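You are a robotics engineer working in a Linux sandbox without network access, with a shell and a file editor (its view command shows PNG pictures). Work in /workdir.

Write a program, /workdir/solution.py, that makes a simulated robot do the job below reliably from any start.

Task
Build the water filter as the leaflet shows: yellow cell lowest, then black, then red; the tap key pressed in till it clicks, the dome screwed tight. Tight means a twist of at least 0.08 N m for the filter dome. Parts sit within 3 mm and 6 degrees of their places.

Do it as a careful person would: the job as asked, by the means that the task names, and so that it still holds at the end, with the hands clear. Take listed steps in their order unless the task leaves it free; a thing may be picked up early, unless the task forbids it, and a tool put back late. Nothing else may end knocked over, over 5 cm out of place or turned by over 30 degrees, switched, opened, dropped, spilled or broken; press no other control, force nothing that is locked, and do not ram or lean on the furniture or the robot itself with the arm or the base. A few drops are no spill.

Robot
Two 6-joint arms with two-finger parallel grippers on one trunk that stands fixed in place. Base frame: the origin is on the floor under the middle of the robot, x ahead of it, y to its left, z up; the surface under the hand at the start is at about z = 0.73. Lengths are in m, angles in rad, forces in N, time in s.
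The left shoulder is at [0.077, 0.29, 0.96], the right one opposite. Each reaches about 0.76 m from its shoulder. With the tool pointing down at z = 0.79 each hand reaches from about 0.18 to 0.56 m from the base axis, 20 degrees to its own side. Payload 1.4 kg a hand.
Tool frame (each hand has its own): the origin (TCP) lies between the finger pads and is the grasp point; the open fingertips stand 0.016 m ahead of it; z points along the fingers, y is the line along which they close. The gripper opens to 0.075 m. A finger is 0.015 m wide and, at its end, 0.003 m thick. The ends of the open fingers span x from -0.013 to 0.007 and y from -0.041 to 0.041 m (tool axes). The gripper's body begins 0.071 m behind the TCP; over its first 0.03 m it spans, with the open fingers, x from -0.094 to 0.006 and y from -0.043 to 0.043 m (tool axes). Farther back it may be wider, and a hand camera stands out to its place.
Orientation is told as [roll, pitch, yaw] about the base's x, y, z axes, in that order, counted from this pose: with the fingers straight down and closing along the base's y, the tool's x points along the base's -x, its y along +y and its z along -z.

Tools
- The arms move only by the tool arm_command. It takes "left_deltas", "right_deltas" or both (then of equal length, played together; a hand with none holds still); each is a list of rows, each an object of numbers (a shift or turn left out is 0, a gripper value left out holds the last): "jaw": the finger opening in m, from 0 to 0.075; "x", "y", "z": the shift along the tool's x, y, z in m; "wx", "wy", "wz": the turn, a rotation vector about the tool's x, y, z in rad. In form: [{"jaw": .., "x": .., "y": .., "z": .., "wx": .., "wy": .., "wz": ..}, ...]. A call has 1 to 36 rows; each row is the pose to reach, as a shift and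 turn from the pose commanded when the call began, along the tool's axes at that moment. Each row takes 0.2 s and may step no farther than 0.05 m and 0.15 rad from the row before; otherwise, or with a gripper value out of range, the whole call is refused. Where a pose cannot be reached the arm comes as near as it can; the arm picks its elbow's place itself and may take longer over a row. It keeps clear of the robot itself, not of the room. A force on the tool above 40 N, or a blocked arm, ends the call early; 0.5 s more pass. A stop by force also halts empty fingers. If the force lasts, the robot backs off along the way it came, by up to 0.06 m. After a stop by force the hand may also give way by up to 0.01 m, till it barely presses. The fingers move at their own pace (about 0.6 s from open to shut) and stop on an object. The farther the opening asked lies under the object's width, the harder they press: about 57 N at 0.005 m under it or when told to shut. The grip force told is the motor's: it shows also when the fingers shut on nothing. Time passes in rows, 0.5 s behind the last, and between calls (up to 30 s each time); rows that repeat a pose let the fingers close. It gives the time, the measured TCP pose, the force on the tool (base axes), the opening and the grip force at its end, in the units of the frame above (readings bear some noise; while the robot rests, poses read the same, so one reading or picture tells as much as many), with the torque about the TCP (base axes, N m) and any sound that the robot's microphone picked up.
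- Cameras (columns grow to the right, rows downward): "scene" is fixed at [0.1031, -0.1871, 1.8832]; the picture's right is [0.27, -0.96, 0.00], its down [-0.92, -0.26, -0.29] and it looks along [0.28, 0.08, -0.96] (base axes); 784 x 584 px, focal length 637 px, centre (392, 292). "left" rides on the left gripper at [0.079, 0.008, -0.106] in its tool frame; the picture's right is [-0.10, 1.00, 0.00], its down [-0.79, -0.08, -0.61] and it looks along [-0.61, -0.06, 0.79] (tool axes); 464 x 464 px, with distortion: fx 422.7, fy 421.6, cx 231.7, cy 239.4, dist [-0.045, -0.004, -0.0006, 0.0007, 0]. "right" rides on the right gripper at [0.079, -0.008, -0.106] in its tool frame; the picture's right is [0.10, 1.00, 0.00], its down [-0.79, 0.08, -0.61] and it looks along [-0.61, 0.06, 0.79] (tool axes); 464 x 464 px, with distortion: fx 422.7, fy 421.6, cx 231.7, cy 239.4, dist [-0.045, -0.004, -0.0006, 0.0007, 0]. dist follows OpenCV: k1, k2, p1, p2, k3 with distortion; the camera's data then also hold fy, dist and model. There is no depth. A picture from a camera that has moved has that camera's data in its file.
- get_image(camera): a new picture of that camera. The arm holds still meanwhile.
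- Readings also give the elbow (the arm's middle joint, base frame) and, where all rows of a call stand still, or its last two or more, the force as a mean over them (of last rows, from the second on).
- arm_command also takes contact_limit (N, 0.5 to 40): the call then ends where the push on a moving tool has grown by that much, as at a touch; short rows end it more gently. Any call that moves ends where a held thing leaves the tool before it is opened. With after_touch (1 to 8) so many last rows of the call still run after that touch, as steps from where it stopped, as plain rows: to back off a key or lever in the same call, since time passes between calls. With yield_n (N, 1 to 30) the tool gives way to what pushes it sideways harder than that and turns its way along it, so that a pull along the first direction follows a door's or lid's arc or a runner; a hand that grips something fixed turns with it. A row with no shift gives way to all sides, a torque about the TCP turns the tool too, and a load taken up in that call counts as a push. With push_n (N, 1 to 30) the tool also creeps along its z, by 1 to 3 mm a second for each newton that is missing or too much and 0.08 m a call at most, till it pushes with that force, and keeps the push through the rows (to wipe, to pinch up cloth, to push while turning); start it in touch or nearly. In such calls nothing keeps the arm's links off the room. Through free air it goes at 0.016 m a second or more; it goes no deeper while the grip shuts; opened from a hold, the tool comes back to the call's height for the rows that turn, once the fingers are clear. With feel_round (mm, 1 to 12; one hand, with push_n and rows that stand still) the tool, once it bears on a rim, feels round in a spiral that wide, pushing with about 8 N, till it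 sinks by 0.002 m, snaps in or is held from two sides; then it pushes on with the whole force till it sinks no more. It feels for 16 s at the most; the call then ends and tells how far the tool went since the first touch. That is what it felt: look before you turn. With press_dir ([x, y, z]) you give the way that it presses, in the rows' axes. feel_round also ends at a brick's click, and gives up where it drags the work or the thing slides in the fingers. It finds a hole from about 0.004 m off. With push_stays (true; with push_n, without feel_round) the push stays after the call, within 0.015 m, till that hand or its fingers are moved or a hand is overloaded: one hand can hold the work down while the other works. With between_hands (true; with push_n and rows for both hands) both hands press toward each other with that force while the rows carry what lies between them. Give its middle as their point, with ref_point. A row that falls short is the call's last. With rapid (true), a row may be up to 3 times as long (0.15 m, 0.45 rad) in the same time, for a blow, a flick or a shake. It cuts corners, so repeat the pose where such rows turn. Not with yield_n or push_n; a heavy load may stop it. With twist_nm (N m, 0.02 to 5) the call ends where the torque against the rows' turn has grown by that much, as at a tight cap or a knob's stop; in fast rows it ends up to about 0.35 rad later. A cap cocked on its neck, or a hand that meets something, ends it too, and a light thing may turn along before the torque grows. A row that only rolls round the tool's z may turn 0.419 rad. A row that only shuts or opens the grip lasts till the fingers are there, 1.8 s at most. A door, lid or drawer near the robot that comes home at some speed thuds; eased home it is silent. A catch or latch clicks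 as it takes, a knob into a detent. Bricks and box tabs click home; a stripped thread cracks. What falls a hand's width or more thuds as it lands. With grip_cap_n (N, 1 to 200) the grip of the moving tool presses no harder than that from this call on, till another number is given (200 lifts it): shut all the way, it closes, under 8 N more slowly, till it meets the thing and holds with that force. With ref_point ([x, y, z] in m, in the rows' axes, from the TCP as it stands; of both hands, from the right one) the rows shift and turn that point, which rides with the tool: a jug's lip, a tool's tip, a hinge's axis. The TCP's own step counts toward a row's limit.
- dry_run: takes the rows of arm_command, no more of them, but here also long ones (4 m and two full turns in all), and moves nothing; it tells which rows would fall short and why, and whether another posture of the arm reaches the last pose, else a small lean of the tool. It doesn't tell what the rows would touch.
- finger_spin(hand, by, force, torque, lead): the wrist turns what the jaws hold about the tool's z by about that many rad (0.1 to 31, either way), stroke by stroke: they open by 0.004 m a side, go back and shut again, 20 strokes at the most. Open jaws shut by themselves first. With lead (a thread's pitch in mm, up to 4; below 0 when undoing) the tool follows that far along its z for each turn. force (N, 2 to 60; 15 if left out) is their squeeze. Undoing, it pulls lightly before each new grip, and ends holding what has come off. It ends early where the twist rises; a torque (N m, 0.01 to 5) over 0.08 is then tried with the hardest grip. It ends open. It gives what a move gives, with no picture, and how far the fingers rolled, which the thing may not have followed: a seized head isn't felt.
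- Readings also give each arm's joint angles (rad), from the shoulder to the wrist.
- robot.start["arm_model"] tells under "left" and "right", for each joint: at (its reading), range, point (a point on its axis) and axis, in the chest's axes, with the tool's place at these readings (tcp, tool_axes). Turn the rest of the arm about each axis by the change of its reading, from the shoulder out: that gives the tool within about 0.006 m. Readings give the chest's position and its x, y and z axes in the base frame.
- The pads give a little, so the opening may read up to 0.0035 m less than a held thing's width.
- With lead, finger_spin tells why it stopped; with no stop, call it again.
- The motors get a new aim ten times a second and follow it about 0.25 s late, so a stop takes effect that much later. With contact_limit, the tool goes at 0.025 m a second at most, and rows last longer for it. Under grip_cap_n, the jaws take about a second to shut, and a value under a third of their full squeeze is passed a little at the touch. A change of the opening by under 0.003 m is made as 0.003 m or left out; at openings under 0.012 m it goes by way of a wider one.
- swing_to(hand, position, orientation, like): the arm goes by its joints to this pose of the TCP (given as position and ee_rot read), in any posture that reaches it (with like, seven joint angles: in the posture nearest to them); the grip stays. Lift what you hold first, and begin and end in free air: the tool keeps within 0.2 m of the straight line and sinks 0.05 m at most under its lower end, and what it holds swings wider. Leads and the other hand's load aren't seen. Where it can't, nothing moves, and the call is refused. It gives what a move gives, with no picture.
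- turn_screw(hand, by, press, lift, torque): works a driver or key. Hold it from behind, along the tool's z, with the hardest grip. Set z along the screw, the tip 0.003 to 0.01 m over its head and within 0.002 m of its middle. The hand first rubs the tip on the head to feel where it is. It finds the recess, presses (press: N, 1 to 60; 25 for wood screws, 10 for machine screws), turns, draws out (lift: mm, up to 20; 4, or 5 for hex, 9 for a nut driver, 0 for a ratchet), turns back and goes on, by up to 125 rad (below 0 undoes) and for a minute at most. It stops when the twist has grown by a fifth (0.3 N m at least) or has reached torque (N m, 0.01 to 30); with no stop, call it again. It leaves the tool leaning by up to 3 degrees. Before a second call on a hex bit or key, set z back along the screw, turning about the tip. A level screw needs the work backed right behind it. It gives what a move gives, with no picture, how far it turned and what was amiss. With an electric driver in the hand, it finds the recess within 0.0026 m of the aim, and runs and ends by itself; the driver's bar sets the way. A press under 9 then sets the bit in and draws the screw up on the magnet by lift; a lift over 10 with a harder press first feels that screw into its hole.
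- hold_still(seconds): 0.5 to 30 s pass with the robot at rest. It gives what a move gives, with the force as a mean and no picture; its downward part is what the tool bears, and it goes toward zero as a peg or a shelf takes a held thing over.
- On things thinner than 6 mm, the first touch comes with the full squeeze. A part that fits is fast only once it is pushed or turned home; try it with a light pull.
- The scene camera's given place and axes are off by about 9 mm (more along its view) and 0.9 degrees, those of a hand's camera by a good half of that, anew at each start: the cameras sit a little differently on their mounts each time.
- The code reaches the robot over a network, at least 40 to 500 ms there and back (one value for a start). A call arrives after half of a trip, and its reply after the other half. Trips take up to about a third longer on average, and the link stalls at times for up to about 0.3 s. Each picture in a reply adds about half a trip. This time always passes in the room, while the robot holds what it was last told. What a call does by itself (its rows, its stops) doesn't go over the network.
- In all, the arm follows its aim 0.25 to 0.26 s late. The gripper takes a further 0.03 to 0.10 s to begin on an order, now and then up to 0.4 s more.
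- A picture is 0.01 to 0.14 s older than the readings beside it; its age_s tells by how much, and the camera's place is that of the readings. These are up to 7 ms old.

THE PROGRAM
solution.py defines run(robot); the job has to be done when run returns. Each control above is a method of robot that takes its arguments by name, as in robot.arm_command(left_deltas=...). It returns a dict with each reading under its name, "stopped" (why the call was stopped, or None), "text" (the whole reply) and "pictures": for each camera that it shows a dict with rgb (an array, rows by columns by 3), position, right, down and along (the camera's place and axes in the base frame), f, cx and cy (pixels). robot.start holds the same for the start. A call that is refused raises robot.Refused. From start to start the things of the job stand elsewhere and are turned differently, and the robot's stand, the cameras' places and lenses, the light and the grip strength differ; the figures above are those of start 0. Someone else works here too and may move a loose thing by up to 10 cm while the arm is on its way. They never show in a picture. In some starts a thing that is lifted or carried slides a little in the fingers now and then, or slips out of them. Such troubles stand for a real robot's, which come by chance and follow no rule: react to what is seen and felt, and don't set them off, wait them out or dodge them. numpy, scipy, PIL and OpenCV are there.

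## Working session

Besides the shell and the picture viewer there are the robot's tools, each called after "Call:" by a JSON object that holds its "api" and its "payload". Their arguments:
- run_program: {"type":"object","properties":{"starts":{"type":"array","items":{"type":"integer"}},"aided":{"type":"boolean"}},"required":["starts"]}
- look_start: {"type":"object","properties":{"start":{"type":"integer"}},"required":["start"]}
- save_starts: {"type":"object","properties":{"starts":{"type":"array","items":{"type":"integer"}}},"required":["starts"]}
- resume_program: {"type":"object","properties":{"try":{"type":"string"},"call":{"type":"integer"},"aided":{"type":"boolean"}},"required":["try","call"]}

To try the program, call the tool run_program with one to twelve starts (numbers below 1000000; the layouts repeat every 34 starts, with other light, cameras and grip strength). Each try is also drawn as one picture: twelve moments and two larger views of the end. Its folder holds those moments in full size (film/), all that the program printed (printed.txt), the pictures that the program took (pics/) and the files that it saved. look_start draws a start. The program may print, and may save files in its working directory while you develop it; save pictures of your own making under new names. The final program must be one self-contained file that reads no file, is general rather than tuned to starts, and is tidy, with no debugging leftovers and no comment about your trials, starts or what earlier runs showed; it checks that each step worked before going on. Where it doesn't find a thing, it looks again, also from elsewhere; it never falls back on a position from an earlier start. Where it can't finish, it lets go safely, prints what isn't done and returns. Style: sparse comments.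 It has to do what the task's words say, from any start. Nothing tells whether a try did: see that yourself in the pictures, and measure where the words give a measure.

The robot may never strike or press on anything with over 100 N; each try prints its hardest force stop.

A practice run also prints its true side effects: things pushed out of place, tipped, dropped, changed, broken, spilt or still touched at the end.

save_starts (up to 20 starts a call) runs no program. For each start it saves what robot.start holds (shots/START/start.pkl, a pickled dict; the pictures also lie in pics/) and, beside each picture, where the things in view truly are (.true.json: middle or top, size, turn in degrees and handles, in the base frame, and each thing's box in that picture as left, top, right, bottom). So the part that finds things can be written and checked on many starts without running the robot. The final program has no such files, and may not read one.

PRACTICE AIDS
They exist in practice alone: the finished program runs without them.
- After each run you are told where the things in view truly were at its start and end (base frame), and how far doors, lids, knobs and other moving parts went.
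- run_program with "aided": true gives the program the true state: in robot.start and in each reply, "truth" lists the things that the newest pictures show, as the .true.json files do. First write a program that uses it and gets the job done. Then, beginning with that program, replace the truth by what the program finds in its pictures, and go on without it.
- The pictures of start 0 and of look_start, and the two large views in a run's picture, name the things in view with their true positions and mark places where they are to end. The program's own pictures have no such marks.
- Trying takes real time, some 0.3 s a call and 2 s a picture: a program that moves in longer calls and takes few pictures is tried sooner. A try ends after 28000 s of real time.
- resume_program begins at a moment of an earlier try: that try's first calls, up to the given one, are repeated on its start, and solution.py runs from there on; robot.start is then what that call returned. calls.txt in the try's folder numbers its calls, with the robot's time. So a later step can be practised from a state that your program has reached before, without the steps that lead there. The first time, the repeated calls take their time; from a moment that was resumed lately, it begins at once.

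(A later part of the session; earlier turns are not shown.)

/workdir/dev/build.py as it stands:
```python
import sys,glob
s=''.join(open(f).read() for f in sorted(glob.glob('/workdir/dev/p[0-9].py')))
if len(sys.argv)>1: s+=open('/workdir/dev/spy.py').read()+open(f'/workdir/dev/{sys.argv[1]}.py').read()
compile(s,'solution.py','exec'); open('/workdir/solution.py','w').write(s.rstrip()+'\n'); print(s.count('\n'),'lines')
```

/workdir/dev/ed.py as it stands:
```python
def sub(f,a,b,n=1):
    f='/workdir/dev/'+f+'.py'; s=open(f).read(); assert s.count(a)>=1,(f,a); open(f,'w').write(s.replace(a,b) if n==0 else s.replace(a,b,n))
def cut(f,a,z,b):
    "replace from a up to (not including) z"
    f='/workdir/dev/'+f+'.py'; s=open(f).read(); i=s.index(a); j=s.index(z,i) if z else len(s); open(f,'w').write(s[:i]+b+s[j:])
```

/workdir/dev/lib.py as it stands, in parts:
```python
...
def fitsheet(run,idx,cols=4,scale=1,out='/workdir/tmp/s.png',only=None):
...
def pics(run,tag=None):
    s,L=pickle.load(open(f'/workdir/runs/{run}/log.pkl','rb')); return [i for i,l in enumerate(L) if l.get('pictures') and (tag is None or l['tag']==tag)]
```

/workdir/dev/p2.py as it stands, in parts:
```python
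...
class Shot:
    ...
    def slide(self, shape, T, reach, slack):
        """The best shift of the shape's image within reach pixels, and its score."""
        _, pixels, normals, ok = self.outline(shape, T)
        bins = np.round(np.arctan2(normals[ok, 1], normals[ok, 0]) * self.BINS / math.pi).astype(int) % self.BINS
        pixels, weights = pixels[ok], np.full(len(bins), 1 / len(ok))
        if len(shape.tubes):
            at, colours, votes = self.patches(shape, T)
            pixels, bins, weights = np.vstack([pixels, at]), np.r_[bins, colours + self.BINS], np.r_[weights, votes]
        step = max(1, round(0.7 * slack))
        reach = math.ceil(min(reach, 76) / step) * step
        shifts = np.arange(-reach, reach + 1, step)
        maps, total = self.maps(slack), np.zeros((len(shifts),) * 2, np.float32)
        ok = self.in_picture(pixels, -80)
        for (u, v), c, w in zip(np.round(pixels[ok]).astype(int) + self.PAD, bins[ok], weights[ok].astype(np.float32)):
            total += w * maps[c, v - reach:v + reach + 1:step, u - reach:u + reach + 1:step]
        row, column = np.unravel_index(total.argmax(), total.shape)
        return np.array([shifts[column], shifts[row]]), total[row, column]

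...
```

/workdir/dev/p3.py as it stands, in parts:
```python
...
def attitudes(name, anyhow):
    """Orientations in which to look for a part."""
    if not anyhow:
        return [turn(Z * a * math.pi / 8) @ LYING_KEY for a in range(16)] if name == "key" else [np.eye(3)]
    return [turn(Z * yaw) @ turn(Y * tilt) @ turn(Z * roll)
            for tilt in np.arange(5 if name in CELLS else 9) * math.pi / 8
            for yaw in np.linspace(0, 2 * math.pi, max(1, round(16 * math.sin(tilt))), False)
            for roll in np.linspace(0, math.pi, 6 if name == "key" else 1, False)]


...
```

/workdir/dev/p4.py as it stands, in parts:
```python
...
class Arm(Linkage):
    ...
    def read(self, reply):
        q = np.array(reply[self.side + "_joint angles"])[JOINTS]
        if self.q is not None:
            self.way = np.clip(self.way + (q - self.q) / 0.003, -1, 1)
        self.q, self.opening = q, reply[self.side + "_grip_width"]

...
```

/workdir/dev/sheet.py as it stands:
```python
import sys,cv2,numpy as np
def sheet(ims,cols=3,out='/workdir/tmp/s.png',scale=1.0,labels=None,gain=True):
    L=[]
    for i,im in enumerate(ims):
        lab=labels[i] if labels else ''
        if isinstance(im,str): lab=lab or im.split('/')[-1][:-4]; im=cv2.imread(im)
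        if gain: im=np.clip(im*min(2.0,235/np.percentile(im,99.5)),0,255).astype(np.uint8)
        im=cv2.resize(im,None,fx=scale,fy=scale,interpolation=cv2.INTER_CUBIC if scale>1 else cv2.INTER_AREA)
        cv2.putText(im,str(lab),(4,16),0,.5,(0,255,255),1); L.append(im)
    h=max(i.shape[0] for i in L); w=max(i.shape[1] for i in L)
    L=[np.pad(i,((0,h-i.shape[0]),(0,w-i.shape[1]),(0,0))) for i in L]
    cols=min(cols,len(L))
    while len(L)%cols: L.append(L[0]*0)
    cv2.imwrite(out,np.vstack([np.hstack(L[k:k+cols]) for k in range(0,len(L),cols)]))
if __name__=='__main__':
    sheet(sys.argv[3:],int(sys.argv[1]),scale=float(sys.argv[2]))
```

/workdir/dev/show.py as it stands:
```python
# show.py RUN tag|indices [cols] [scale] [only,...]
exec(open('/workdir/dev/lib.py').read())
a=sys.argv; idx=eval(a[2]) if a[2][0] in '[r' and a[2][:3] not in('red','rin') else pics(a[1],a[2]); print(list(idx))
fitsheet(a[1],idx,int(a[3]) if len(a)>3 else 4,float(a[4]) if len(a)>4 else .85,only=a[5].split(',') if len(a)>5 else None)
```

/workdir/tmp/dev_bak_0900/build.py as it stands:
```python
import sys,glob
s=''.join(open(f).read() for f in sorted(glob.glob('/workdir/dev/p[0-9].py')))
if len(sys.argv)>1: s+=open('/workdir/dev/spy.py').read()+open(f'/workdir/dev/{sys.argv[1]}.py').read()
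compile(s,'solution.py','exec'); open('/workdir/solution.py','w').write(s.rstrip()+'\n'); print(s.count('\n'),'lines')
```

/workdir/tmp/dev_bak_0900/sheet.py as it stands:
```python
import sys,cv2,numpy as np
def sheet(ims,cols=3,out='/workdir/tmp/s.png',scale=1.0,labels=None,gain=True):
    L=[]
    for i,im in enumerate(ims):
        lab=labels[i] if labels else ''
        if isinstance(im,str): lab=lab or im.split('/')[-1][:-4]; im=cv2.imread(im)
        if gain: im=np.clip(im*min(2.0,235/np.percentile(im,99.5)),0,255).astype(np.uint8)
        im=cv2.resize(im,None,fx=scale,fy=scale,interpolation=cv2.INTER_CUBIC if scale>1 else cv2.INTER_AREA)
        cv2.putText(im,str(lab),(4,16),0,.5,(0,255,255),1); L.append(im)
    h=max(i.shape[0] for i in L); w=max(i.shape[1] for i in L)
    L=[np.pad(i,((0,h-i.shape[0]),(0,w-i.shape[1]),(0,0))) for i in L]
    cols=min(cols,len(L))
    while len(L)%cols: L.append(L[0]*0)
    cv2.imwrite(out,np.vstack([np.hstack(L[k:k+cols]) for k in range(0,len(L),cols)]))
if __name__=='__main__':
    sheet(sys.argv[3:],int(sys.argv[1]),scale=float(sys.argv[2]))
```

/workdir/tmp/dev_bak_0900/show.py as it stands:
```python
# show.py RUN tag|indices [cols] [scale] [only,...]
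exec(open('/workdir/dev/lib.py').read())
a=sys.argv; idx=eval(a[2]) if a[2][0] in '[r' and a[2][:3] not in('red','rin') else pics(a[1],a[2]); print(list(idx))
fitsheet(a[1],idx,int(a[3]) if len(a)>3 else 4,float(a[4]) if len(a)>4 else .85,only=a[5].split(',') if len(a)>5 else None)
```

```bash
cd /workdir && python - <<'E'
exec(open('/workdir/dev/ed.py').read())
sub('p2','np.full(len(bins), 1 / len(ok))','np.full(len(bins), 1 / max(len(ok), 1))')
sub('p3','    if not anyhow:\n        return [turn','    if not anyhow or name == "tank":\n        return [turn')
E
python dev/build.py x5
```

```text
1882 lines
```

Call:
{"api": "run_program", "payload": {"starts": [0,3,4,9,12,14,18,26], "aided": true}}

```text
start 0: the program ran to its end; ended at 472 s after 111 calls; force stops 0; side effects: filter key on the floor; picture: runs/011_start0/film.png
truly, at the start (base frame, m): mineral stone case middle [0.52, 0.14, 0.765], turned -90.0 degrees; filter deck middle [0.385, 0.175, 0.755], turned -90.0 degrees; cartridge sleeve middle [0.303, -0.02, 0.774], turned 49.0 degrees; sand cell middle [0.319, -0.194, 0.752], turned -147.0 degrees; charcoal cell middle [0.585, -0.145, 0.752], turned 146.0 degrees; resin cell middle [0.581, -0.255, 0.752], turned -18.0 degrees; tank ring middle [0.385, 0.363, 0.784], turned -84.0 degrees; tank lid middle [0.452, -0.419, 0.761], turned -134.0 degrees; tap key middle [0.365, -0.25, 0.752], turned -9.0 degrees; filter dome middle [0.489, -0.141, 0.771], turned 179.0 degrees; filter tank middle [0.461, 0.0, 0.804], turned -90.0 degrees; teak board middle [0.46, 0.0, 0.742], turned -90.0 degrees; red checked towel middle [0.424, -0.737, 0.751], its own corners [[0.417, -0.645, 0.731], [0.355, -0.778, 0.731], [0.43,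 -0.826, 0.741], [0.454, -0.665, 0.731]], 25% lying open; wooden tray middle [-0.02, -0.615, 0.741], turned 0.0 degrees
truly, at the end (base frame, m): mineral stone case middle [0.52, 0.14, 0.765], turned -90.0 degrees; filter deck middle [0.385, 0.175, 0.755], turned -90.0 degrees; cartridge sleeve middle [0.357, -0.095, 0.774], turned 49.0 degrees; sand cell middle [0.319, -0.194, 0.752], turned -147.0 degrees; charcoal cell middle [0.585, -0.145, 0.752], turned 146.0 degrees; resin cell middle [0.581, -0.255, 0.752], turned -18.0 degrees; tank ring middle [0.385, 0.363, 0.784], turned -84.0 degrees; tank lid middle [0.452, -0.419, 0.761], turned -134.0 degrees; filter dome middle [0.489, -0.141, 0.771], turned 179.0 degrees; wooden tray middle [-0.02, -0.615, 0.741], turned 0.0 degrees; red checked towel middle [0.424, -0.737, 0.751], its own corners [[0.417, -0.645, 0.731], [0.355, -0.778, 0.731], [0.43, -0.826, 0.741], [0.454, -0.665, 0.731]], 25% lying open
no free way for the arm; trying again
the key was not found; trying again
the key lies where it can't be taken; trying again
the key lies where it can't be taken; trying again
the key lies where it can't be taken; trying again
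the key lies where it can't be taken; trying again
Stopped: the key could not be fitted. Not done: key, case, deck, sleeve, yellow, black, red, dome, ring, lid.
cpu 442

start 3: the program ran to its end; ended at 1101 s after 587 calls; force stops 0; side effects: none; picture: runs/011_start3/film.png
truly, at the start (base frame, m): mineral stone case middle [0.52, 0.14, 0.765], turned -90.0 degrees; filter deck middle [0.336, 0.205, 0.755], turned 82.0 degrees; cartridge sleeve middle [0.566, 0.245, 0.774], turned 74.0 degrees; sand cell middle [0.552, -0.368, 0.752], turned 95.0 degrees; charcoal cell middle [0.555, -0.185, 0.752], turned 149.0 degrees; resin cell middle [0.612, -0.308, 0.752], turned 95.0 degrees; tank ring middle [0.418, 0.414, 0.784], turned 72.0 degrees; tank lid middle [0.332, -0.393, 0.761], turned -133.0 degrees; tap key middle [0.548, -0.259, 0.752], turned 86.0 degrees; filter dome middle [0.308, -0.117, 0.771], turned -113.0 degrees; filter tank middle [0.461, 0.0, 0.804], turned -90.0 degrees; teak board middle [0.46, 0.0, 0.742], turned -90.0 degrees; red checked towel middle [0.424, -0.737, 0.751], its own corners [[0.417, -0.645, 0.731], [0.355, -0.778, 0.731], [0.43, -0.826, 0.741], [0.454, -0.665, 0.731]], 25% lying open; wooden tray middle [-0.02, -0.615, 0.741], turned 0.0 degrees
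truly, at the end (base frame, m): filter deck middle [0.482, 0.0, 0.872], turned 81.0 degrees; tank ring middle [0.482, -0.002, 0.914], turned 37.0 degrees; tank lid middle [0.482, -0.002, 0.968], turned -89.0 degrees; tap key middle [0.382, 0.001, 0.804], turned 91.0 degrees; filter dome middle [0.482, 0.0, 0.912], turned -2.0 degrees; wooden tray middle [-0.02, -0.615, 0.741], turned 0.0 degrees; red checked towel middle [0.424, -0.737, 0.751], its own corners [[0.417, -0.645, 0.731], [0.355, -0.778, 0.731], [0.43, -0.826, 0.741], [0.454, -0.665, 0.731]], 25% lying open
the dome does not go in; trying again
the dome does not go in; trying again
the dome does not go in; trying again
the dome does not go in; trying again
the dome does not go in; trying again
the lid did not come to lie well in the fingers; trying again
the lid did not come to lie well in the fingers; trying again
cpu 152

start 4: the program ran to its end; ended at 99 s after 42 calls; force stops 0; side effects: none; picture: runs/011_start4/film.png
truly, at the start (base frame, m): mineral stone case middle [0.647, 0.216, 0.765], turned 102.0 degrees; filter deck middle [0.403, 0.282, 0.755], turned -32.0 degrees; cartridge sleeve middle [0.555, 0.178, 0.774], turned -93.0 degrees; sand cell middle [0.579, -0.36, 0.752], turned 97.0 degrees; charcoal cell middle [0.336, 0.09, 0.752], turned -169.0 degrees; resin cell middle [0.63, -0.197, 0.752], turned 22.0 degrees; tank ring middle [0.608, 0.411, 0.784], turned -109.0 degrees; tank lid middle [0.472, -0.323, 0.761], turned -93.0 degrees; tap key middle [0.557, -0.198, 0.752], turned 14.0 degrees; filter dome middle [0.397, -0.125, 0.771], turned -164.0 degrees; filter tank middle [0.511, 0.05, 0.804], turned -90.0 degrees; teak board middle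 [0.51, 0.05, 0.742], turned -90.0 degrees; wooden tray middle [0.03, -0.565, 0.741], turned 0.0 degrees; red checked towel middle [0.474, -0.687, 0.751], its own corners [[0.467, -0.595, 0.731], [0.405, -0.728, 0.731], [0.48, -0.776, 0.741], [0.504, -0.615, 0.731]], 25% lying open
truly, at the end (base frame, m): mineral stone case middle [0.647, 0.216, 0.765], turned 102.0 degrees; filter deck middle [0.403, 0.282, 0.755], turned -32.0 degrees; cartridge sleeve middle [0.555, 0.178, 0.774], turned -93.0 degrees; sand cell middle [0.579, -0.36, 0.752], turned 97.0 degrees; charcoal cell middle [0.336, 0.09, 0.752], turned -169.0 degrees; resin cell middle [0.63, -0.197, 0.752], turned 22.0 degrees; tank ring middle [0.608, 0.411, 0.784], turned -109.0 degrees; tank lid middle [0.472, -0.323, 0.761], turned -93.0 degrees; tap key middle [0.557, -0.198, 0.752], turned 14.0 degrees; filter dome middle [0.397, -0.125, 0.771], turned -164.0 degrees; wooden tray middle [0.03, -0.565, 0.741], turned 0.0 degrees; red checked towel middle [0.474, -0.687, 0.751], its own corners [[0.467, -0.595, 0.731], [0.405, -0.728, 0.731], [0.48, -0.776, 0.741], [0.504, -0.615, 0.731]], 25% lying open; filter tank middle [0.511, 0.05, 0.804], turned -90.0 degrees
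the key lies where it can't be taken; trying again
the key lies where it can't be taken; trying again
the key lies where it can't be taken; trying again
the key lies where it can't be taken; trying again
the key lies where it can't be taken; trying again
the key lies where it can't be taken; trying again
Stopped: the key could not be fitted. Not done: key, case, deck, sleeve, yellow, black, red, dome, ring, lid.
cpu 47

start 9: the program ran to its end; ended at 248 s after 83 calls; force stops 0; side effects: none; picture: runs/011_start9/film.png
truly, at the start (base frame, m): mineral stone case middle [0.586, 0.165, 0.765], turned -117.0 degrees; filter deck middle [0.355, 0.222, 0.755], turned 23.0 degrees; cartridge sleeve middle [0.285, 0.059, 0.774], turned 100.0 degrees; sand cell middle [0.591, -0.38, 0.752], turned -19.0 degrees; charcoal cell middle [0.58, -0.131, 0.752], turned 73.0 degrees; resin cell middle [0.514, -0.443, 0.746], turned 22.0 degrees; tank ring middle [0.413, 0.409, 0.784], turned 85.0 degrees; tank lid middle [0.337, -0.304, 0.761], turned 120.0 degrees; tap key middle [0.447, -0.146, 0.752], turned -35.0 degrees; filter dome middle [0.562, -0.198, 0.771], turned 81.0 degrees; filter tank middle [0.461, 0.0, 0.804], turned -90.0 degrees; teak board middle [0.46, 0.0, 0.742], turned -90.0 degrees; red checked towel middle [0.424, -0.737, 0.751], its own corners [[0.417, -0.645, 0.731], [0.355, -0.778, 0.731], [0.43, -0.826, 0.741], [0.454, -0.665, 0.731]], 25% lying open
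truly, at the end (base frame, m): mineral stone case middle [0.586, 0.165, 0.765], turned -117.0 degrees; filter deck middle [0.355, 0.222, 0.755], turned 23.0 degrees; cartridge sleeve middle [0.285, 0.059, 0.774], turned 100.0 degrees; sand cell middle [0.591, -0.38, 0.752], turned -19.0 degrees; charcoal cell middle [0.58, -0.131, 0.752], turned 73.0 degrees; resin cell middle [0.514, -0.443, 0.746], turned 22.0 degrees; tank ring middle [0.413, 0.409, 0.784], turned 85.0 degrees; tank lid middle [0.337, -0.304, 0.761], turned 120.0 degrees; filter dome middle [0.562, -0.198, 0.771], turned 81.0 degrees; wooden tray middle [-0.02, -0.615, 0.741], turned 0.0 degrees; red checked towel middle [0.424, -0.737, 0.751], its own corners [[0.417, -0.645, 0.731], [0.355, -0.778, 0.731], [0.43, -0.826, 0.741], [0.454, -0.665, 0.731]], 25% lying open; filter tank middle [0.461, 0.0, 0.804], turned -90.0 degrees
no free way for the arm; trying again
the key lies where it can't be taken; trying again
the key lies where it can't be taken; trying again
the key lies where it can't be taken; trying again
the key lies where it can't be taken; trying again
the key lies where it can't be taken; trying again
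Stopped: the key could not be fitted. Not done: key, case, deck, sleeve, yellow, black, red, dome, ring, lid.
cpu 219

start 12: the program ran to its end; ended at 717 s after 424 calls; force stops 0; side effects: none; picture: runs/011_start12/film.png
truly, at the start (base frame, m): mineral stone case middle [0.57, 0.196, 0.765], turned -21.0 degrees; filter deck middle [0.385, 0.225, 0.755], turned -90.0 degrees; cartridge sleeve middle [0.564, 0.275, 0.774], turned -171.0 degrees; sand cell middle [0.541, -0.362, 0.752], turned 48.0 degrees; charcoal cell middle [0.598, -0.14, 0.752], turned -80.0 degrees; resin cell middle [0.329, 0.046, 0.752], turned -153.0 degrees; tank ring middle [0.409, 0.436, 0.784], turned -23.0 degrees; tank lid middle [0.393, -0.362, 0.761], turned -69.0 degrees; tap key middle [0.348, -0.183, 0.752], turned 34.0 degrees; filter dome middle [0.308, -0.088, 0.771], turned -64.0 degrees; filter tank middle [0.461, 0.05, 0.804], turned -90.0 degrees; teak board middle [0.46, 0.05, 0.742], turned -90.0 degrees; red checked towel middle [0.424, -0.687, 0.751], its own corners [[0.417, -0.595, 0.731], [0.355, -0.728, 0.731], [0.43, -0.776, 0.741], [0.454, -0.615, 0.731]], 25% lying open; wooden tray middle [-0.02, -0.565, 0.741], turned 0.0 degrees
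truly, at the end (base frame, m): filter deck middle [0.482, 0.05, 0.872], turned -105.0 degrees; tank ring middle [0.483, 0.049, 0.914], turned -65.0 degrees; tank lid middle [0.482, 0.05, 0.968], turned 8.0 degrees; tap key middle [0.381, 0.05, 0.805], turned 90.0 degrees; wooden tray middle [-0.02, -0.565, 0.741], turned 0.0 degrees; red checked towel middle [0.424, -0.687, 0.751], its own corners [[0.417, -0.595, 0.731], [0.355, -0.728, 0.731], [0.43, -0.776, 0.741], [0.454, -0.615, 0.731]], 25% lying open; filter tank middle [0.462, 0.05, 0.804], turned -90.0 degrees; teak board middle [0.46, 0.05, 0.742], turned -90.0 degrees
the ring does not go in; trying again
the ring does not sit right; trying again
the lid does not go in; trying again
cpu 100

start 14: the program ran to its end; ended at 654 s after 343 calls; force stops 0; side effects: none; picture: runs/011_start14/film.png
truly, at the start (base frame, m): mineral stone case middle [0.499, 0.295, 0.765], turned 114.0 degrees; filter deck middle [0.332, 0.285, 0.755], turned 11.0 degrees; cartridge sleeve middle [0.544, 0.375, 0.774], turned -78.0 degrees; sand cell middle [0.479, -0.127, 0.752], turned 158.0 degrees; charcoal cell middle [0.416, -0.054, 0.752], turned -134.0 degrees; resin cell middle [0.374, -0.313, 0.752], turned 37.0 degrees; tank ring middle [0.42, 0.473, 0.784], turned -2.0 degrees; tank lid middle [0.314, -0.19, 0.761], turned 89.0 degrees; tap key middle [0.511, -0.257, 0.752], turned 139.0 degrees; filter dome middle [0.252, 0.041, 0.771], turned 57.0 degrees; filter tank middle [0.411, 0.1, 0.804], turned -90.0 degrees; teak board middle [0.41, 0.1, 0.742], turned -90.0 degrees; red checked towel middle [0.374, -0.637, 0.751], its own corners [[0.367, -0.545, 0.731], [0.305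, -0.678, 0.731], [0.38, -0.726, 0.741], [0.404, -0.565, 0.731]], 25% lying open
truly, at the end (base frame, m): filter deck middle [0.431, 0.1, 0.872], turned -4.0 degrees; tank ring middle [0.43, 0.1, 0.914], turned -47.0 degrees; tank lid middle [0.431, 0.1, 0.968], turned 177.0 degrees; tap key middle [0.33, 0.1, 0.804], turned 90.0 degrees; red checked towel middle [0.374, -0.637, 0.751], its own corners [[0.367, -0.545, 0.731], [0.305, -0.678, 0.731], [0.38, -0.726, 0.741], [0.404, -0.565, 0.731]], 25% lying open; filter tank middle [0.411, 0.1, 0.804], turned -90.0 degrees; teak board middle [0.41, 0.1, 0.742], turned -90.0 degrees
the key did not come to lie well in the fingers; trying again
the lid does not sit right; trying again
cpu 115

start 18: the program ran to its end; ended at 326 s after 140 calls; force stops 0; side effects: none; picture: runs/011_start18/film.png
truly, at the start (base frame, m): mineral stone case middle [0.485, -0.152, 0.765], turned 136.0 degrees; filter deck middle [0.439, 0.208, 0.755], turned -8.0 degrees; cartridge sleeve middle [0.65, 0.147, 0.774], turned 78.0 degrees; sand cell middle [0.373, -0.206, 0.752], turned 98.0 degrees; charcoal cell middle [0.386, -0.306, 0.752], turned -125.0 degrees; resin cell middle [0.577, -0.133, 0.752], turned 118.0 degrees; tank ring middle [0.469, 0.406, 0.784], turned -115.0 degrees; tank lid middle [0.51, -0.394, 0.761], turned 166.0 degrees; tap key middle [0.342, 0.067, 0.752], turned -26.0 degrees; filter dome middle [0.335, -0.086, 0.771], turned -113.0 degrees; filter tank middle [0.511, 0.0, 0.804], turned -90.0 degrees; teak board middle [0.51, 0.0, 0.742], turned -90.0 degrees; red checked towel middle [0.474, -0.737, 0.751], its own corners [[0.467, -0.645, 0.731], [0.405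, -0.778, 0.731], [0.481, -0.826, 0.741], [0.504, -0.665, 0.731]], 25% lying open
truly, at the end (base frame, m): mineral stone case middle [0.53, 0.0, 0.787], turned 151.0 degrees; filter deck middle [0.439, 0.208, 0.755], turned -8.0 degrees; cartridge sleeve middle [0.65, 0.147, 0.774], turned 78.0 degrees; sand cell middle [0.373, -0.206, 0.752], turned 98.0 degrees; charcoal cell middle [0.386, -0.306, 0.752], turned -125.0 degrees; resin cell middle [0.577, -0.133, 0.752], turned 118.0 degrees; tank ring middle [0.469, 0.406, 0.784], turned -115.0 degrees; tank lid middle [0.51, -0.394, 0.761], turned 166.0 degrees; tap key middle [0.43, 0.0, 0.804], turned 91.0 degrees; filter dome middle [0.335, -0.086, 0.771], turned -113.0 degrees; wooden tray middle [0.03, -0.615, 0.741], turned 0.0 degrees
a pose was out of reach; trying again
the case lies where it can't be taken; trying again
the case lies where it can't be taken; trying again
the case lies where it can't be taken; trying again
the case lies where it can't be taken; trying again
the case lies where it can't be taken; trying again
Stopped: the case could not be fitted. Not done: case, deck, sleeve, yellow, black, red, dome, ring, lid.
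cpu 157

start 26: the program ran to its end; ended at 1205 s after 438 calls; force stops 1, the hardest at 40 N; side effects: filter base tipped; picture: runs/011_start26/film.png
truly, at the start (base frame, m): mineral stone case middle [0.525, 0.428, 0.765], turned -138.0 degrees; filter deck middle [0.385, 0.225, 0.755], turned -90.0 degrees; cartridge sleeve middle [0.609, 0.112, 0.774], turned -172.0 degrees; sand cell middle [0.314, -0.046, 0.752], turned -39.0 degrees; charcoal cell middle [0.505, -0.276, 0.752], turned 31.0 degrees; resin cell middle [0.577, -0.217, 0.752], turned -107.0 degrees; tank ring middle [0.372, 0.413, 0.784], turned 33.0 degrees; tank lid middle [0.365, -0.353, 0.761], turned -79.0 degrees; tap key middle [0.605, 0.208, 0.752], turned 159.0 degrees; filter dome middle [0.419, -0.122, 0.771], turned 147.0 degrees; filter tank middle [0.461, 0.05, 0.804], turned -90.0 degrees; red checked towel middle [0.424, -0.687, 0.751], its own corners [[0.417, -0.595, 0.731], [0.355, -0.728, 0.731], [0.43, -0.776, 0.741], [0.454, -0.615, 0.731]], 25% lying open; teak board middle [0.46, 0.05, 0.742], turned -90.0 degrees; wooden tray middle [-0.02, -0.565, 0.741], turned 0.0 degrees
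truly, at the end (base frame, m): mineral stone case middle [0.51, -0.323, 0.765], turned 159.0 degrees; filter deck middle [0.458, 0.077, 0.801], turned 36.0 degrees; cartridge sleeve middle [0.458, 0.076, 0.8], turned 32.0 degrees; sand cell middle [0.464, 0.064, 0.812], turned 48.0 degrees; charcoal cell middle [0.458, 0.077, 0.798], turned -85.0 degrees; tank ring middle [0.372, 0.413, 0.784], turned 33.0 degrees; tank lid middle [0.365, -0.353, 0.761], turned -79.0 degrees; tap key middle [0.573, -0.231, 0.827], turned 82.0 degrees; filter dome middle [0.445, 0.103, 0.772], turned -161.0 degrees; red checked towel middle [0.424, -0.687, 0.751], its own corners [[0.417, -0.595, 0.731], [0.355, -0.728, 0.731], [0.43, -0.776, 0.741], [0.454, -0.615, 0.731]], 25% lying open; wooden tray middle [-0.02, -0.565, 0.741], turned 0.0 degrees; teak board middle [0.46, 0.05, 0.742], turned -90.0 degrees; filter tank middle [0.57, -0.151, 0.816], turned -104.0 degrees
the case is not where it was; trying again
the red had to be set down elsewhere first; trying again
the dome does not sit right; trying again
the dome does not go in; trying again
the dome does not sit right; trying again
the dome was not found; trying again
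the dome was not found; trying again
the dome lies where it can't be taken; trying again
Stopped: the dome could not be fitted. Not done: dome, ring, lid.
cpu 489
```

```bash
cd /workdir; cut -c1-170 runs/011_start14/dev.txt | grep -v "^\[.*\]   gauge 1  "
```

```text
[35 81s] survey missing []
[36 81s] == key
[42 92s]  pick key right awk 0.33 w 12.6/12.6 [-0.2  0.6  6.2]
[43 92s]   gauge 0  [-0.2  0.  -0.3  0.4 -0.6  0.2]
[47 98s]   gauge 1 SLID [ 8.4 -1.1  4.5 -1.2 82.7 -1.8]
[50 100s]   gauge 0  [ 0.   0.1  0.  -0.2  0.1  0.3]
[54 108s]   FAIL in hand_over : the key did not come to lie well in the fingers @ ['hand_over:1617', 'grasp:1424']
[59 119s]   gauge 1 SLID [  1.3  -3.   -5.5  -4.1  60.5 -19. ]
[63 126s]  put down key [ 0.449 -0.256  0.765] tilt 1.89
[69 167s]  inspect key [ 0.446 -0.256  0.763] True ('tilt 108', array([   7.4, -344.8,  -52.6])) ([11, -345, -52], 108, -175.0)
[74 176s]  pick key right awk 0.00 w 12.6/12.6 [ 0.1  0.4 -1.1]
[92 201s]   gauge 2  [ 1.4  0.3 -0.8 -5.9  1.4 -3.5]
[93 206s]  handed over w 7.0 [ 0.3  0.3 -1.5 -5.9 -3.6 -3.5]
[102 223s]  enter lean 0 depth 9.5 short 0.1 [-0.1 -0.1 -3.6 -4.3]
[107 230s]    [txt] heard: snap
[108 231s]  press True [ 0.2 -0.1 -0.1  1.7  2.7  2.7] -14.0
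[111 234s]  check key [-1.3  2.3  1.6 68.4 38. ] true ([-100, 0, 0], 0, 90.0)
[111 234s] == case
[119 249s]  pick case left awk 0.38 w 12.6/12.6 [ 1.7  0.2 -0.6]
[127 264s]  enter lean 0 depth 3.5 short -0.1 [-0.8  0.2 -1.5  1.2]
[132 270s]  check case [-0.2 -0.3 -0.8 -0.2 -2.9] true ([-1, 0, -17], 0, 82.0)
[132 270s] == deck
[139 284s]  pick deck left awk 0.25 w 49.0/49.0 [-1.  -0.9  0.8]
[146 295s]  enter lean 0 depth 8.0 short -0.0 [-1.2  0.2 -0.1  2.5]
[149 298s]  check deck [-0.4  0.7  0.4 -4.4  0.1] true ([-1, 0, 68], 0, -5.0)
[149 298s] == sleeve
[157 313s]  pick sleeve left awk 0.38 w 47.3/47.3 [ 0.3 -1.   4.2]
[164 326s]  enter lean 0 depth 52.3 short 1.0 [-0.4  1.3  2.6  2. ]
[167 330s]  check sleeve [-1.5  0.8  0.8  0.5 14.9] true ([-1, 2, 62], 0, -109.0)
[167 330s] == yellow
[174 344s]  pick yellow left awk 0.75 w 31.5/31.5 [0.4 0.2 6.5]
[183 360s]  enter lean 0 depth 6.9 short -1.0 [-0.4  1.6  8.6  5.2]
[185 363s] == black
[195 382s]  pick black left awk 0.25 w 31.5/31.5 [ 2.6  0.  15.5]
[205 399s]  enter lean 0 depth 8.7 short -0.6 [-0.5  1.6  6.8  9. ]
[207 402s] == red
[214 415s]  pick red right awk 0.50 w 31.1/31.1 [ 1.1 -0.3 -0.2]
[224 434s]  enter lean 0 depth 7.5 short -0.8 [-3.1 -2.5 -9.6 16.2]
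[227 437s]  check red [-1.2 -1.   1.9 -4.7  2.1] true ([0, 1, 84], 0, 67.0)
[227 437s] == dome
[234 455s]  pick dome right awk 0.75 w 56.3/56.3 [ 0.7  0.8 -2.1]
[244 476s]  enter lean 0 depth 13.7 short -1.5 [ 1.4 -0.7 -8.8  3.9]
[247 480s]  check dome [  1.6   0.2   0.4  12.5 -34.4] true ([0, 1, 110], 0, -20.0)
[247 480s] == screw
[247 480s] left pitch 0.50 arc 120
[253 496s]    [stop] stopped in row 8 (left hand): the torque grew by the amount asked; the commanded pose is now the measured one
[254 496s] s0 a 0.45 z 142.1 ft 0.0 -1.1 lag [0. 0. 0.] [-46.0, -113.0, -5.0, -90.0] 0.914 0
[256 497s]   more 0.48 a 0.476 z 142.1 ft 0.03 2.6 lag [ 20. -11. -13.] [-47.0, -113.0, -5.0, -90.0] 0.914 0
[258 499s]   more 0.51 a 0.504 z 141.9 ft 0.07 4.5 lag [  4. -11. -16.] [-49.0, -113.0, -5.0, -90.0] 0.914 0
[260 501s]   more 0.54 a 0.535 z 141.0 ft 0.04 3.6 lag [ 11. -13. -15.] [-51.0, -113.0, -5.0, -90.0] 0.914 0
[262 505s] == ring
[272 522s]  pick ring left awk 0.50 w 3.2/3.2 [0.1 1.6 0.2]
[273 522s]   gauge 1 SLID [ 4.9  0.6 -6.  -8.1 12.   0.1]
[277 530s]   gauge 1 SLID [ -2.6  -0.2   3.6   0.1 -11.7   0.8]
[282 542s]  enter lean 0 depth 7.7 short 0.5 [-1.   2.  16.6 10.4]
[285 546s]  check ring [  0.9   0.6  -0.6   8.5 -10.2] true ([0, 1, 110], 0, -46.0)
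[285 546s] == lid
[293 564s]  pick lid left awk 0.62 w 24.5/24.5 [ 4.5  1.7 16.7]
[296 573s]   gauge 0  [ 1.9  0.4  0.1  0.9  0.4 -1.4]
[298 574s]   gauge 1 SLID [ 0.9 -0.6 -8.9 -0.6 55.9  0.8]
[301 583s]  enter lean 0 depth 8.0 short 9.0 [-1.6  0.7  0.9 -1.5]
[306 592s]  enter lean 0.05 depth 8.0 short 10.3 [  4.8  -1.6  -3.6 -22.5]
[308 594s]   gauge 1 SLID [-6.6  0.1  8.9  1.9 -1.9  0.2]
[312 604s]  enter lean 0.05 depth 8.0 short 2.2 [ 3.7 -2.3 -0.8  2.6]
[317 611s]   FAIL in check : the lid does not sit right @ ['check:1708']
[328 630s]  pick lid left awk 0.50 w 24.5/24.5 [ 3.4  2.3 18.4]
[329 630s]   gauge 1 SLID [ -3.    0.8  -0.3 -23.8   6.6  13.3]
[338 646s]  enter lean 0 depth 8.0 short -0.4 [ 0.6 -0.7  3.2 10.2]
[341 649s]  check lid [ 0.1 -1.8 -0.5  0.3  3.3] true ([1, 0, 164], 0, 177.0)
```

```bash
cd /workdir && sed -n '/== dome/,$p' runs/011_start12/dev.txt | cut -c1-170
```

```text
[197 324s] == dome
[204 337s]  pick dome right awk 0.62 w 56.6/56.6 [-0.7  0.4 -1.3]
[212 352s]  enter lean 0 depth 13.7 short -1.3 [0.7 0.9 1.6 2.2]
[215 355s]  check dome [  0.6   1.1  -0.1   7.9 -30.1] true ([-1, -2, 110], 0, -78.0)
[215 355s] == screw
[215 355s] left pitch 0.75 arc 120
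[224 373s]    [stop] stopped in row 3 (left hand): the torque grew by the amount asked; the commanded pose is now the measured one
[225 373s] s0 a 0.06 z 143.6 ft -0.05 0.1 lag [0. 0. 0.] [-82.0, 164.0, -104.0, -90.0] 0.914 0
[227 374s]   more 0.09 a 0.076 z 143.4 ft 0.01 3.8 lag [  1. -34. -24.] [-83.0, 163.0, -104.0, -90.0] 0.914 0
[229 375s]   more 0.12 a 0.104 z 142.5 ft 0.01 4.8 lag [  1. -34. -27.] [-84.0, 163.0, -104.0, -90.0] 0.914 0
[231 377s]   more 0.15 a 0.137 z 143.1 ft 0.02 3.4 lag [  8. -32. -22.] [-86.0, 163.0, -104.0, -90.0] 0.914 0
[233 380s] == ring
[241 392s]  pick ring left awk 0.50 w 2.9/2.9 [ 0.7 -0.1  0.5]
[242 392s]   gauge 1 SLID [  3.    1.9  -6.4 -24.4  12.4  10. ]
[246 399s]   gauge 1 SLID [ 4.   0.4 -5.7 -5.9 24.8  0.8]
[251 409s]  enter lean 0 depth 7.7 short 9.0 [-0.9  0.3 -5.1 -3.4]
[253 410s]   gauge 1  [-0.4  0.2  1.1 -2.3 -3.7  3.9]
[258 422s]  enter lean 0.05 depth 7.7 short 9.3 [-0.1  0.5  3.3  0.9]
[260 423s]   gauge 1  [ 0.4  0.2 -1.8 -4.2  5.5 -2.2]
[265 434s]  enter lean 0.05 depth 7.7 short 4.6 [-7.2  5.  12.3 11.3]
[272 446s]  enter lean 0.05 depth 7.7 short 8.0 [-0.   3.3 15.3 -7.5]
[274 447s]   gauge 1  [-1.9  0.1  1.9  1.  -8.7  8.8]
[276 453s]  enter lean 0.05 depth 7.7 short 9.3 [-1.4 -0.3 -5.8 -1.2]
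[277 454s]   FAIL in fit : the ring does not go in @ ['fit:1729', 'insert:1683']
[280 459s]   gauge 1 SLID [ -2.4  -0.1   4.2   0.8 -13.4  -4.6]
[284 466s]  put down ring [0.384 0.265 0.786] tilt 0.01
[290 485s]  inspect ring [0.388 0.265 0.784] True ('tilt 0', array([-100.7,  219.3,  -19.9])) ([-101, 220, -20], 0, -51.0)
[295 494s]  pick ring left awk 0.50 w 3.1/3.1 [-1.9  1.4 -7.2]
[296 494s]   gauge 1 SLID [ 14.7   1.   -7.7 -10.3  96.9  -0.5]
[298 498s]   gauge 0  [ 0.  0.  0. -0. -0. -0.]
[304 509s]  enter lean 0 depth 7.7 short 3.3 [-1.2 -1.1 -1.  11.5]
[309 518s]  enter lean 0.05 depth 7.7 short 2.0 [-6.4  1.9 17.  27.7]
[314 524s]   FAIL in check : the ring does not sit right @ ['check:1708']
[323 540s]  pick ring left awk 0.50 w 3.1/2.9 [-1.4  0.4 -8.9]
[324 540s]   gauge 1 SLID [ 15.3   1.3  -4.3 -15.9 103.8  15.8]
[326 542s]   gauge 1  [ 1.7 -0.3 -1.6  4.9 10.6  4.3]
[328 545s]   gauge 1  [-1.4 -0.2  1.6 -2.1 -8.2 -6. ]
[333 555s]  enter lean 0 depth 7.7 short -0.1 [-3.4  1.3  5.8 22.6]
[336 559s]  check ring [ -0.4   0.2  -0.7  -8.7 -13. ] true ([0, 0, 110], 0, -67.0)
[336 559s] == lid
[346 575s]  pick lid right awk 0.62 w 23.8/23.8 [ 5.8 -1.2 30.5]
[347 575s]   gauge 0  [ 0.  0.  0.  0. -0.  0.]
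[349 579s]   gauge 1 SLID [ -4.6   1.5  -4.4 -19.9   4.3  16.8]
[351 581s]   gauge 0  [ 0.  0. -0. -0. -0. -0.]
[356 591s]  enter lean 0 depth 8.0 short 9.6 [  0.9   1.3  19.  -28.4]
[358 592s]   gauge 0  [-0. -0.  0.  0.  0.  0.]
[363 602s]  enter lean 0.05 depth 8.0 short 10.8 [  1.8   0.8  12.9 -24.6]
[365 603s]   gauge 1 SLID [  2.9   0.9  -9.3  -8.3 -13.4   7.4]
[370 614s]  enter lean 0.05 depth 8.0 short 15.2 [  5.6   1.7  40.2 -53.8]
[372 614s]   gauge 0  [ 0.  0. -0. -0. -0. -0.]
[377 625s]  enter lean 0.05 depth 8.0 short 16.4 [  4.2   4.8  51.3 -46.8]
[379 625s]   gauge 1 SLID [ -4.1  -0.2  12.5   1.5 -11.8  -2. ]
[384 636s]  enter lean 0.05 depth 8.0 short 8.7 [  1.9  -2.6  -1.7 -29.8]
[385 637s]   FAIL in fit : the lid does not go in @ ['fit:1729', 'insert:1683']
[393 650s]  put down lid [ 0.417 -0.235  0.765] tilt 0.01
[399 666s]  inspect lid [ 0.426 -0.232  0.766] True ('tilt 0', array([ -60.9, -277.9,  -43.3])) ([-59, -278, -43], 0, -37.0)
[408 683s]  pick lid left awk 0.75 w 24.2/24.2 [ 3.9  0.9 13.1]
[409 683s]   gauge 1  [ -1.6  -0.4   0.8  10.6 -11.4  -8.7]
[419 709s]  enter lean 0 depth 8.0 short -0.8 [-0.2  0.3  5.5 12.2]
[422 712s]  check lid [ 0.1 -0.9  0.2  0.7  2.8] true ([1, 0, 164], 0, 8.0)
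```

```bash
cd /workdir && sed -n '/== red/,/== ring/p' runs/011_start3/dev.txt | cut -c1-150 | grep -v "gauge 1  " | awk 'NR<24 || NR>58'; echo; sed -n '/== red/,$p' runs/011_start26/dev.txt | cut -c1-170 | grep -v "gauge 1  " | head -42
```

```text
[175 295s] == red
[183 311s]  pick red right awk 0.75 w 31.2/31.2 [0.6 0.4 4.6]
[190 322s]  enter lean 0 depth 7.7 short -1.0 [-1.9 -2.4 -8.9  9.5]
[193 325s]  check red [  0.3   0.9   0.1  -1.  -33.3] true ([1, 1, 84], 0, 62.0)
[193 325s] == dome
[200 340s]  pick dome right awk 0.50 w 57.0/57.0 [-0.7 -0.4 -0.8]
[208 355s]  enter lean 0 depth 13.7 short 12.2 [  1.3   0.7   9.  -17.4]
[213 365s]  enter lean -0.09 depth 13.7 short 12.2 [  1.8   1.4  12.8 -20.3]
[220 379s]  enter lean -0.09 depth 13.7 short 12.4 [ 1.   1.6  4.9 -6.2]
[227 393s]  enter lean -0.09 depth 13.7 short 12.8 [  3.4   3.5  13.2 -12.7]
[232 403s]  enter lean -0.09 depth 13.7 short 12.6 [  2.2   1.4   3.3 -11.3]
[233 404s]   FAIL in fit : the dome does not go in @ ['fit:1729', 'insert:1683']
[240 417s]  put down dome [ 0.398 -0.218  0.771] tilt 0.01
[246 435s]  inspect dome [ 0.398 -0.218  0.772] True ('tilt 0', array([ -85.7, -223.7,  -33.6])) ([-84, -224, -33], 0, -158.0)
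[251 445s]  pick dome right awk 0.50 w 57.0/57.0 [-0.8  0.2 -1. ]
[261 463s]  enter lean 0 depth 13.7 short 11.9 [  2.2   2.7  12.4 -20.5]
[266 473s]  enter lean -0.09 depth 13.7 short 13.0 [  2.7   0.8   7.3 -16.5]
[273 487s]  enter lean -0.09 depth 13.7 short 12.2 [ 2.9  2.6  9.6 -9.3]
[278 498s]  enter lean -0.09 depth 13.7 short 13.3 [ 0.6  2.3  8.7 -4.7]
[282 506s]  enter lean -0.09 depth 13.7 short 13.0 [  2.7   0.8  -0.6 -11.1]
[283 507s]   FAIL in fit : the dome does not go in @ ['fit:1729', 'insert:1683']
[290 520s]  put down dome [ 0.398 -0.22   0.771] tilt 0.00
[296 538s]  inspect dome [ 0.398 -0.22   0.771] True ('tilt 0', array([ -84.4, -226.2,  -33.6])) ([-85, -226, -33], 0, -158.0)
[488 924s] s1 a 0.71 z 139.6 ft 0.06 3.8 lag [ 33. -17. -13.] [76.0, 80.0, 82.0, -90.0] 0.913 0
[490 928s] s1 a 1.43 z 139.1 ft 0.01 3.7 lag [ 49.   5. -11.] [35.0, 80.0, 82.0, -90.0] 0.912 0
[492 930s] s1 a 1.79 z 138.9 ft 0.04 2.6 lag [35. 16. -7.] [14.0, 80.0, 82.0, -90.0] 0.912 0
[498 943s]    [stop] stopped in row 5 (left hand): the torque grew by the amount asked; the commanded pose is now the measured one
[499 943s] s2 a 0.19 z 138.0 ft -0.01 0.1 lag [0. 0. 0.] [3.0, 80.0, 82.0, -90.0] 0.912 0
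[501 944s]   more 0.22 a 0.221 z 136.8 ft 0.0 3.4 lag [ 18. -15. -12.] [1.0, 80.0, 82.0, -90.0] 0.912 0
[503 946s]   more 0.25 a 0.242 z 136.7 ft 0.07 3.6 lag [ 10. -19. -20.] [0.0, 80.0, 81.0, -90.0] 0.912 0
[505 947s]   more 0.28 a 0.275 z 137.7 ft 0.04 5.6 lag [  8. -17. -16.] [-2.0, 80.0, 81.0, -90.0] 0.912 0
[507 951s] == ring

[181 371s] == red
[190 390s]  pick red right awk 0.20 w 31.4/31.4 [-0.7 -1.6  5.4]
[196 400s]  put down red [ 0.453 -0.243  0.751] tilt 0.00
[196 400s]   FAIL in fit : the red had to be set down elsewhere first @ ['fit:1728']
[203 417s]  inspect red [ 0.454 -0.242  0.751] True ('tilt 0', array([ -20.7, -290.3,  -52.4])) ([-20, -290, -52], 0, -122.0)
[212 440s]  pick red left awk 0.75 w 31.0/31.0 [4.9 1.3 6.1]
[213 440s]   gauge 1 SLID [-4.7 -0.  -0.5 -1.4  0.6  1. ]
[220 455s]  enter lean 0 depth 7.0 short -2.2 [ 0.  -0.1  1.3  0.6]
[223 458s]  check red [ -1.8   0.3   1.3 -22.4 -13.9] true ([0, -1, 84], 0, -108.0)
[223 458s] == dome
[232 479s]  pick dome left awk 0.38 w 56.8/56.8 [-0.1  0.1  3.9]
[239 493s]  enter lean 0 depth 13.7 short 0.2 [  3.3  -2.2  -8.9 -13.6]
[244 500s]   FAIL in check : the dome does not sit right @ ['check:1708']
[252 517s]  pick dome left awk 0.38 w 57.1/57.1 [1.  0.2 1.2]
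[262 536s]  enter lean 0 depth 13.7 short 6.0 [ 1.1 -0.7 17.7  0.5]
[268 550s]  enter lean -0.09 depth 13.7 short 4.5 [-2.  -2.5 10.  18. ]
[275 567s]  enter lean -0.09 depth 13.7 short 5.8 [ 6.7 -2.3  4.2 -3.8]
[277 568s]   gauge 1 SLID [-0.  -0.   0.2  0.9  7.9 -1. ]
[282 583s]  enter lean -0.09 depth 13.7 short 4.8 [ 0.2 -1.9  3.6 12.2]
[289 600s]  enter lean -0.09 depth 13.7 short 5.5 [ 6.5 -2.8  8.8 -2.9]
[290 601s]   FAIL in fit : the dome does not go in @ ['fit:1729', 'insert:1683']
[297 616s]  put down dome [0.426 0.223 0.813] tilt 0.20
[303 637s]  inspect dome [0.428 0.223 0.815] True ('tilt 0', array([-47.8, 175. ,  10.9])) ([-46, 175, 11], 0, -167.0)
[309 650s]  pick dome left awk 0.38 w 57.1/57.1 [0.6 0.5 1.8]
[319 669s]  enter lean 0 depth 13.7 short -3.5 [-17.2  -9.1 -49.5  47.6]
[324 675s]   FAIL in check : the dome does not sit right @ ['check:1708']
[332 698s]  inspect dome [0.465 0.058 0.912] False False ([-36, 156, -44], 134, -162.0)
[336 742s]  inspect dome [ 0.476 -0.182  0.783] False False ([-29, 174, -34], 134, -162.0)
[340 757s]  inspect dome [ 0.345 -0.102  0.742] False False ([-1, 149, -59], 134, -161.0)
[344 773s]  inspect dome [ 0.525 -0.102  0.742] False False ([-82, 226, -48], 134, -161.0)
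[348 787s]  inspect dome [ 0.345 -0.262  0.742] False False ([-81, 235, -45], 134, -161.0)
[352 803s]  inspect dome [ 0.525 -0.262  0.742] False False ([-106, 231, -49], 134, -161.0)
[354 806s]  inspect dome [ 0.345 -0.422  0.742] False False ([-106, 231, -49], 134, -161.0)
[358 829s]  inspect dome [ 0.525 -0.422  0.742] False False ([-106, 231, -49], 134, -161.0)
[363 849s]  inspect dome [0.345 0.038 0.742] False False ([-106, 231, -49], 134, -161.0)
[366 857s]  inspect dome [0.525 0.038 0.742] False False ([-146, 189, -63], 134, -161.0)
[371 886s]  inspect dome [0.345 0.198 0.742] False False ([-68, 274, -31], 134, -161.0)
[375 903s]  inspect dome [0.525 0.198 0.742] False False ([-68, 274, -31], 134, -161.0)
[377 907s]  inspect dome [0.345 0.358 0.742] False False ([-68, 274, -31], 134, -161.0)
[381 932s]  inspect dome [0.525 0.358 0.742] False False ([-68, 274, -31], 134, -161.0)
[381 932s]   FAIL in fit : the dome was not found @ ['fit:1725', 'locate:1288']
[388 983s]  inspect dome [ 0.467 -0.238  0.775] False False ([-77, 270, -31], 134, -161.0)
```

```bash
cd /workdir && python dev/show.py 011_start12 "[242,246,248,253,347,349,351,353]" 4 .8 ring,lid,deck,dome
```

```text
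[242, 246, 248, 253, 347, 349, 351, 353]Traceback (most recent call last):
  File "/workdir/dev/show.py", line 4, in <module>
    fitsheet(a[1],idx,int(a[3]) if len(a)>3 else 4,float(a[4]) if len(a)>4 else .85,only=a[5].split(',') if len(a)>5 else None)
    ~~~~~~~~^^^^^^^^^^^^^^^^^^^^^^^^^^^^^^^^^^^^^^^^^^^^^^^^^^^^^^^^^^^^^^^^^^^^^^^^^^^^^^^^^^^^^^^^^^^^^^^^^^^^^^^^^^^^^^^^^^^
  File "<string>", line 47, in fitsheet
StopIteration
```

```bash
cd /workdir && cat > dev/show.py <<'E'
# show.py RUN tag|log-numbers [cols] [scale] [only,...]   (numbers as in dev.txt: the last picture before each; n+ = k-th earlier via tuples)
exec(open('/workdir/dev/lib.py').read())
a=sys.argv; P=pics(a[1])
if a[2][0]=='[': idx=[max(i for i in P if i<n) for n in eval(a[2])]
elif '-' in a[2]: lo,hi=map(int,a[2].split('-')); idx=[i for i in P if lo<=i<hi]
else: idx=pics(a[1],a[2])
print(idx)
fitsheet(a[1],idx,int(a[3]) if len(a)>3 else 4,float(a[4]) if len(a)>4 else .85,only=a[5].split(',') if len(a)>5 else None)
E
python dev/show.py 011_start12 "[242,246,248,253,347,349,351,353]" 4 .8 ring,lid,deck,dome; cp tmp/s.png tmp/s1.png; sed -n '/== red/,/== ring/p' runs/011_start3/dev.txt | cut -c1-150 | grep -v "gauge 1  " | awk 'NR>52 && NR<60'
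```

```text
[241, 245, 245, 252, 346, 348, 350, 350]
[468 883s]  check dome [ 0.2 -0.3 -0.3  7.9 -1.2] true ([-1, 0, 110], 0, -141.0)
[468 883s] == screw
[468 883s] left pitch 0.62 arc 105
[475 900s] s0 a 0.72 z 140.8 ft 0.04 4.1 lag [ 25.  -8. -11.] [178.0, 82.0, 83.0, -90.0] 0.913 0
[477 904s] s0 a 1.44 z 140.4 ft 0.03 2.8 lag [ 39.   9. -10.] [136.0, 82.0, 83.0, -90.0] 0.913 0
[479 906s] s0 a 1.79 z 139.6 ft 0.01 2.8 lag [ 37.  14. -18.] [116.0, 82.0, 83.0, -90.0] 0.913 0
[488 924s] s1 a 0.71 z 139.6 ft 0.06 3.8 lag [ 33. -17. -13.] [76.0, 80.0, 82.0, -90.0] 0.913 0
```

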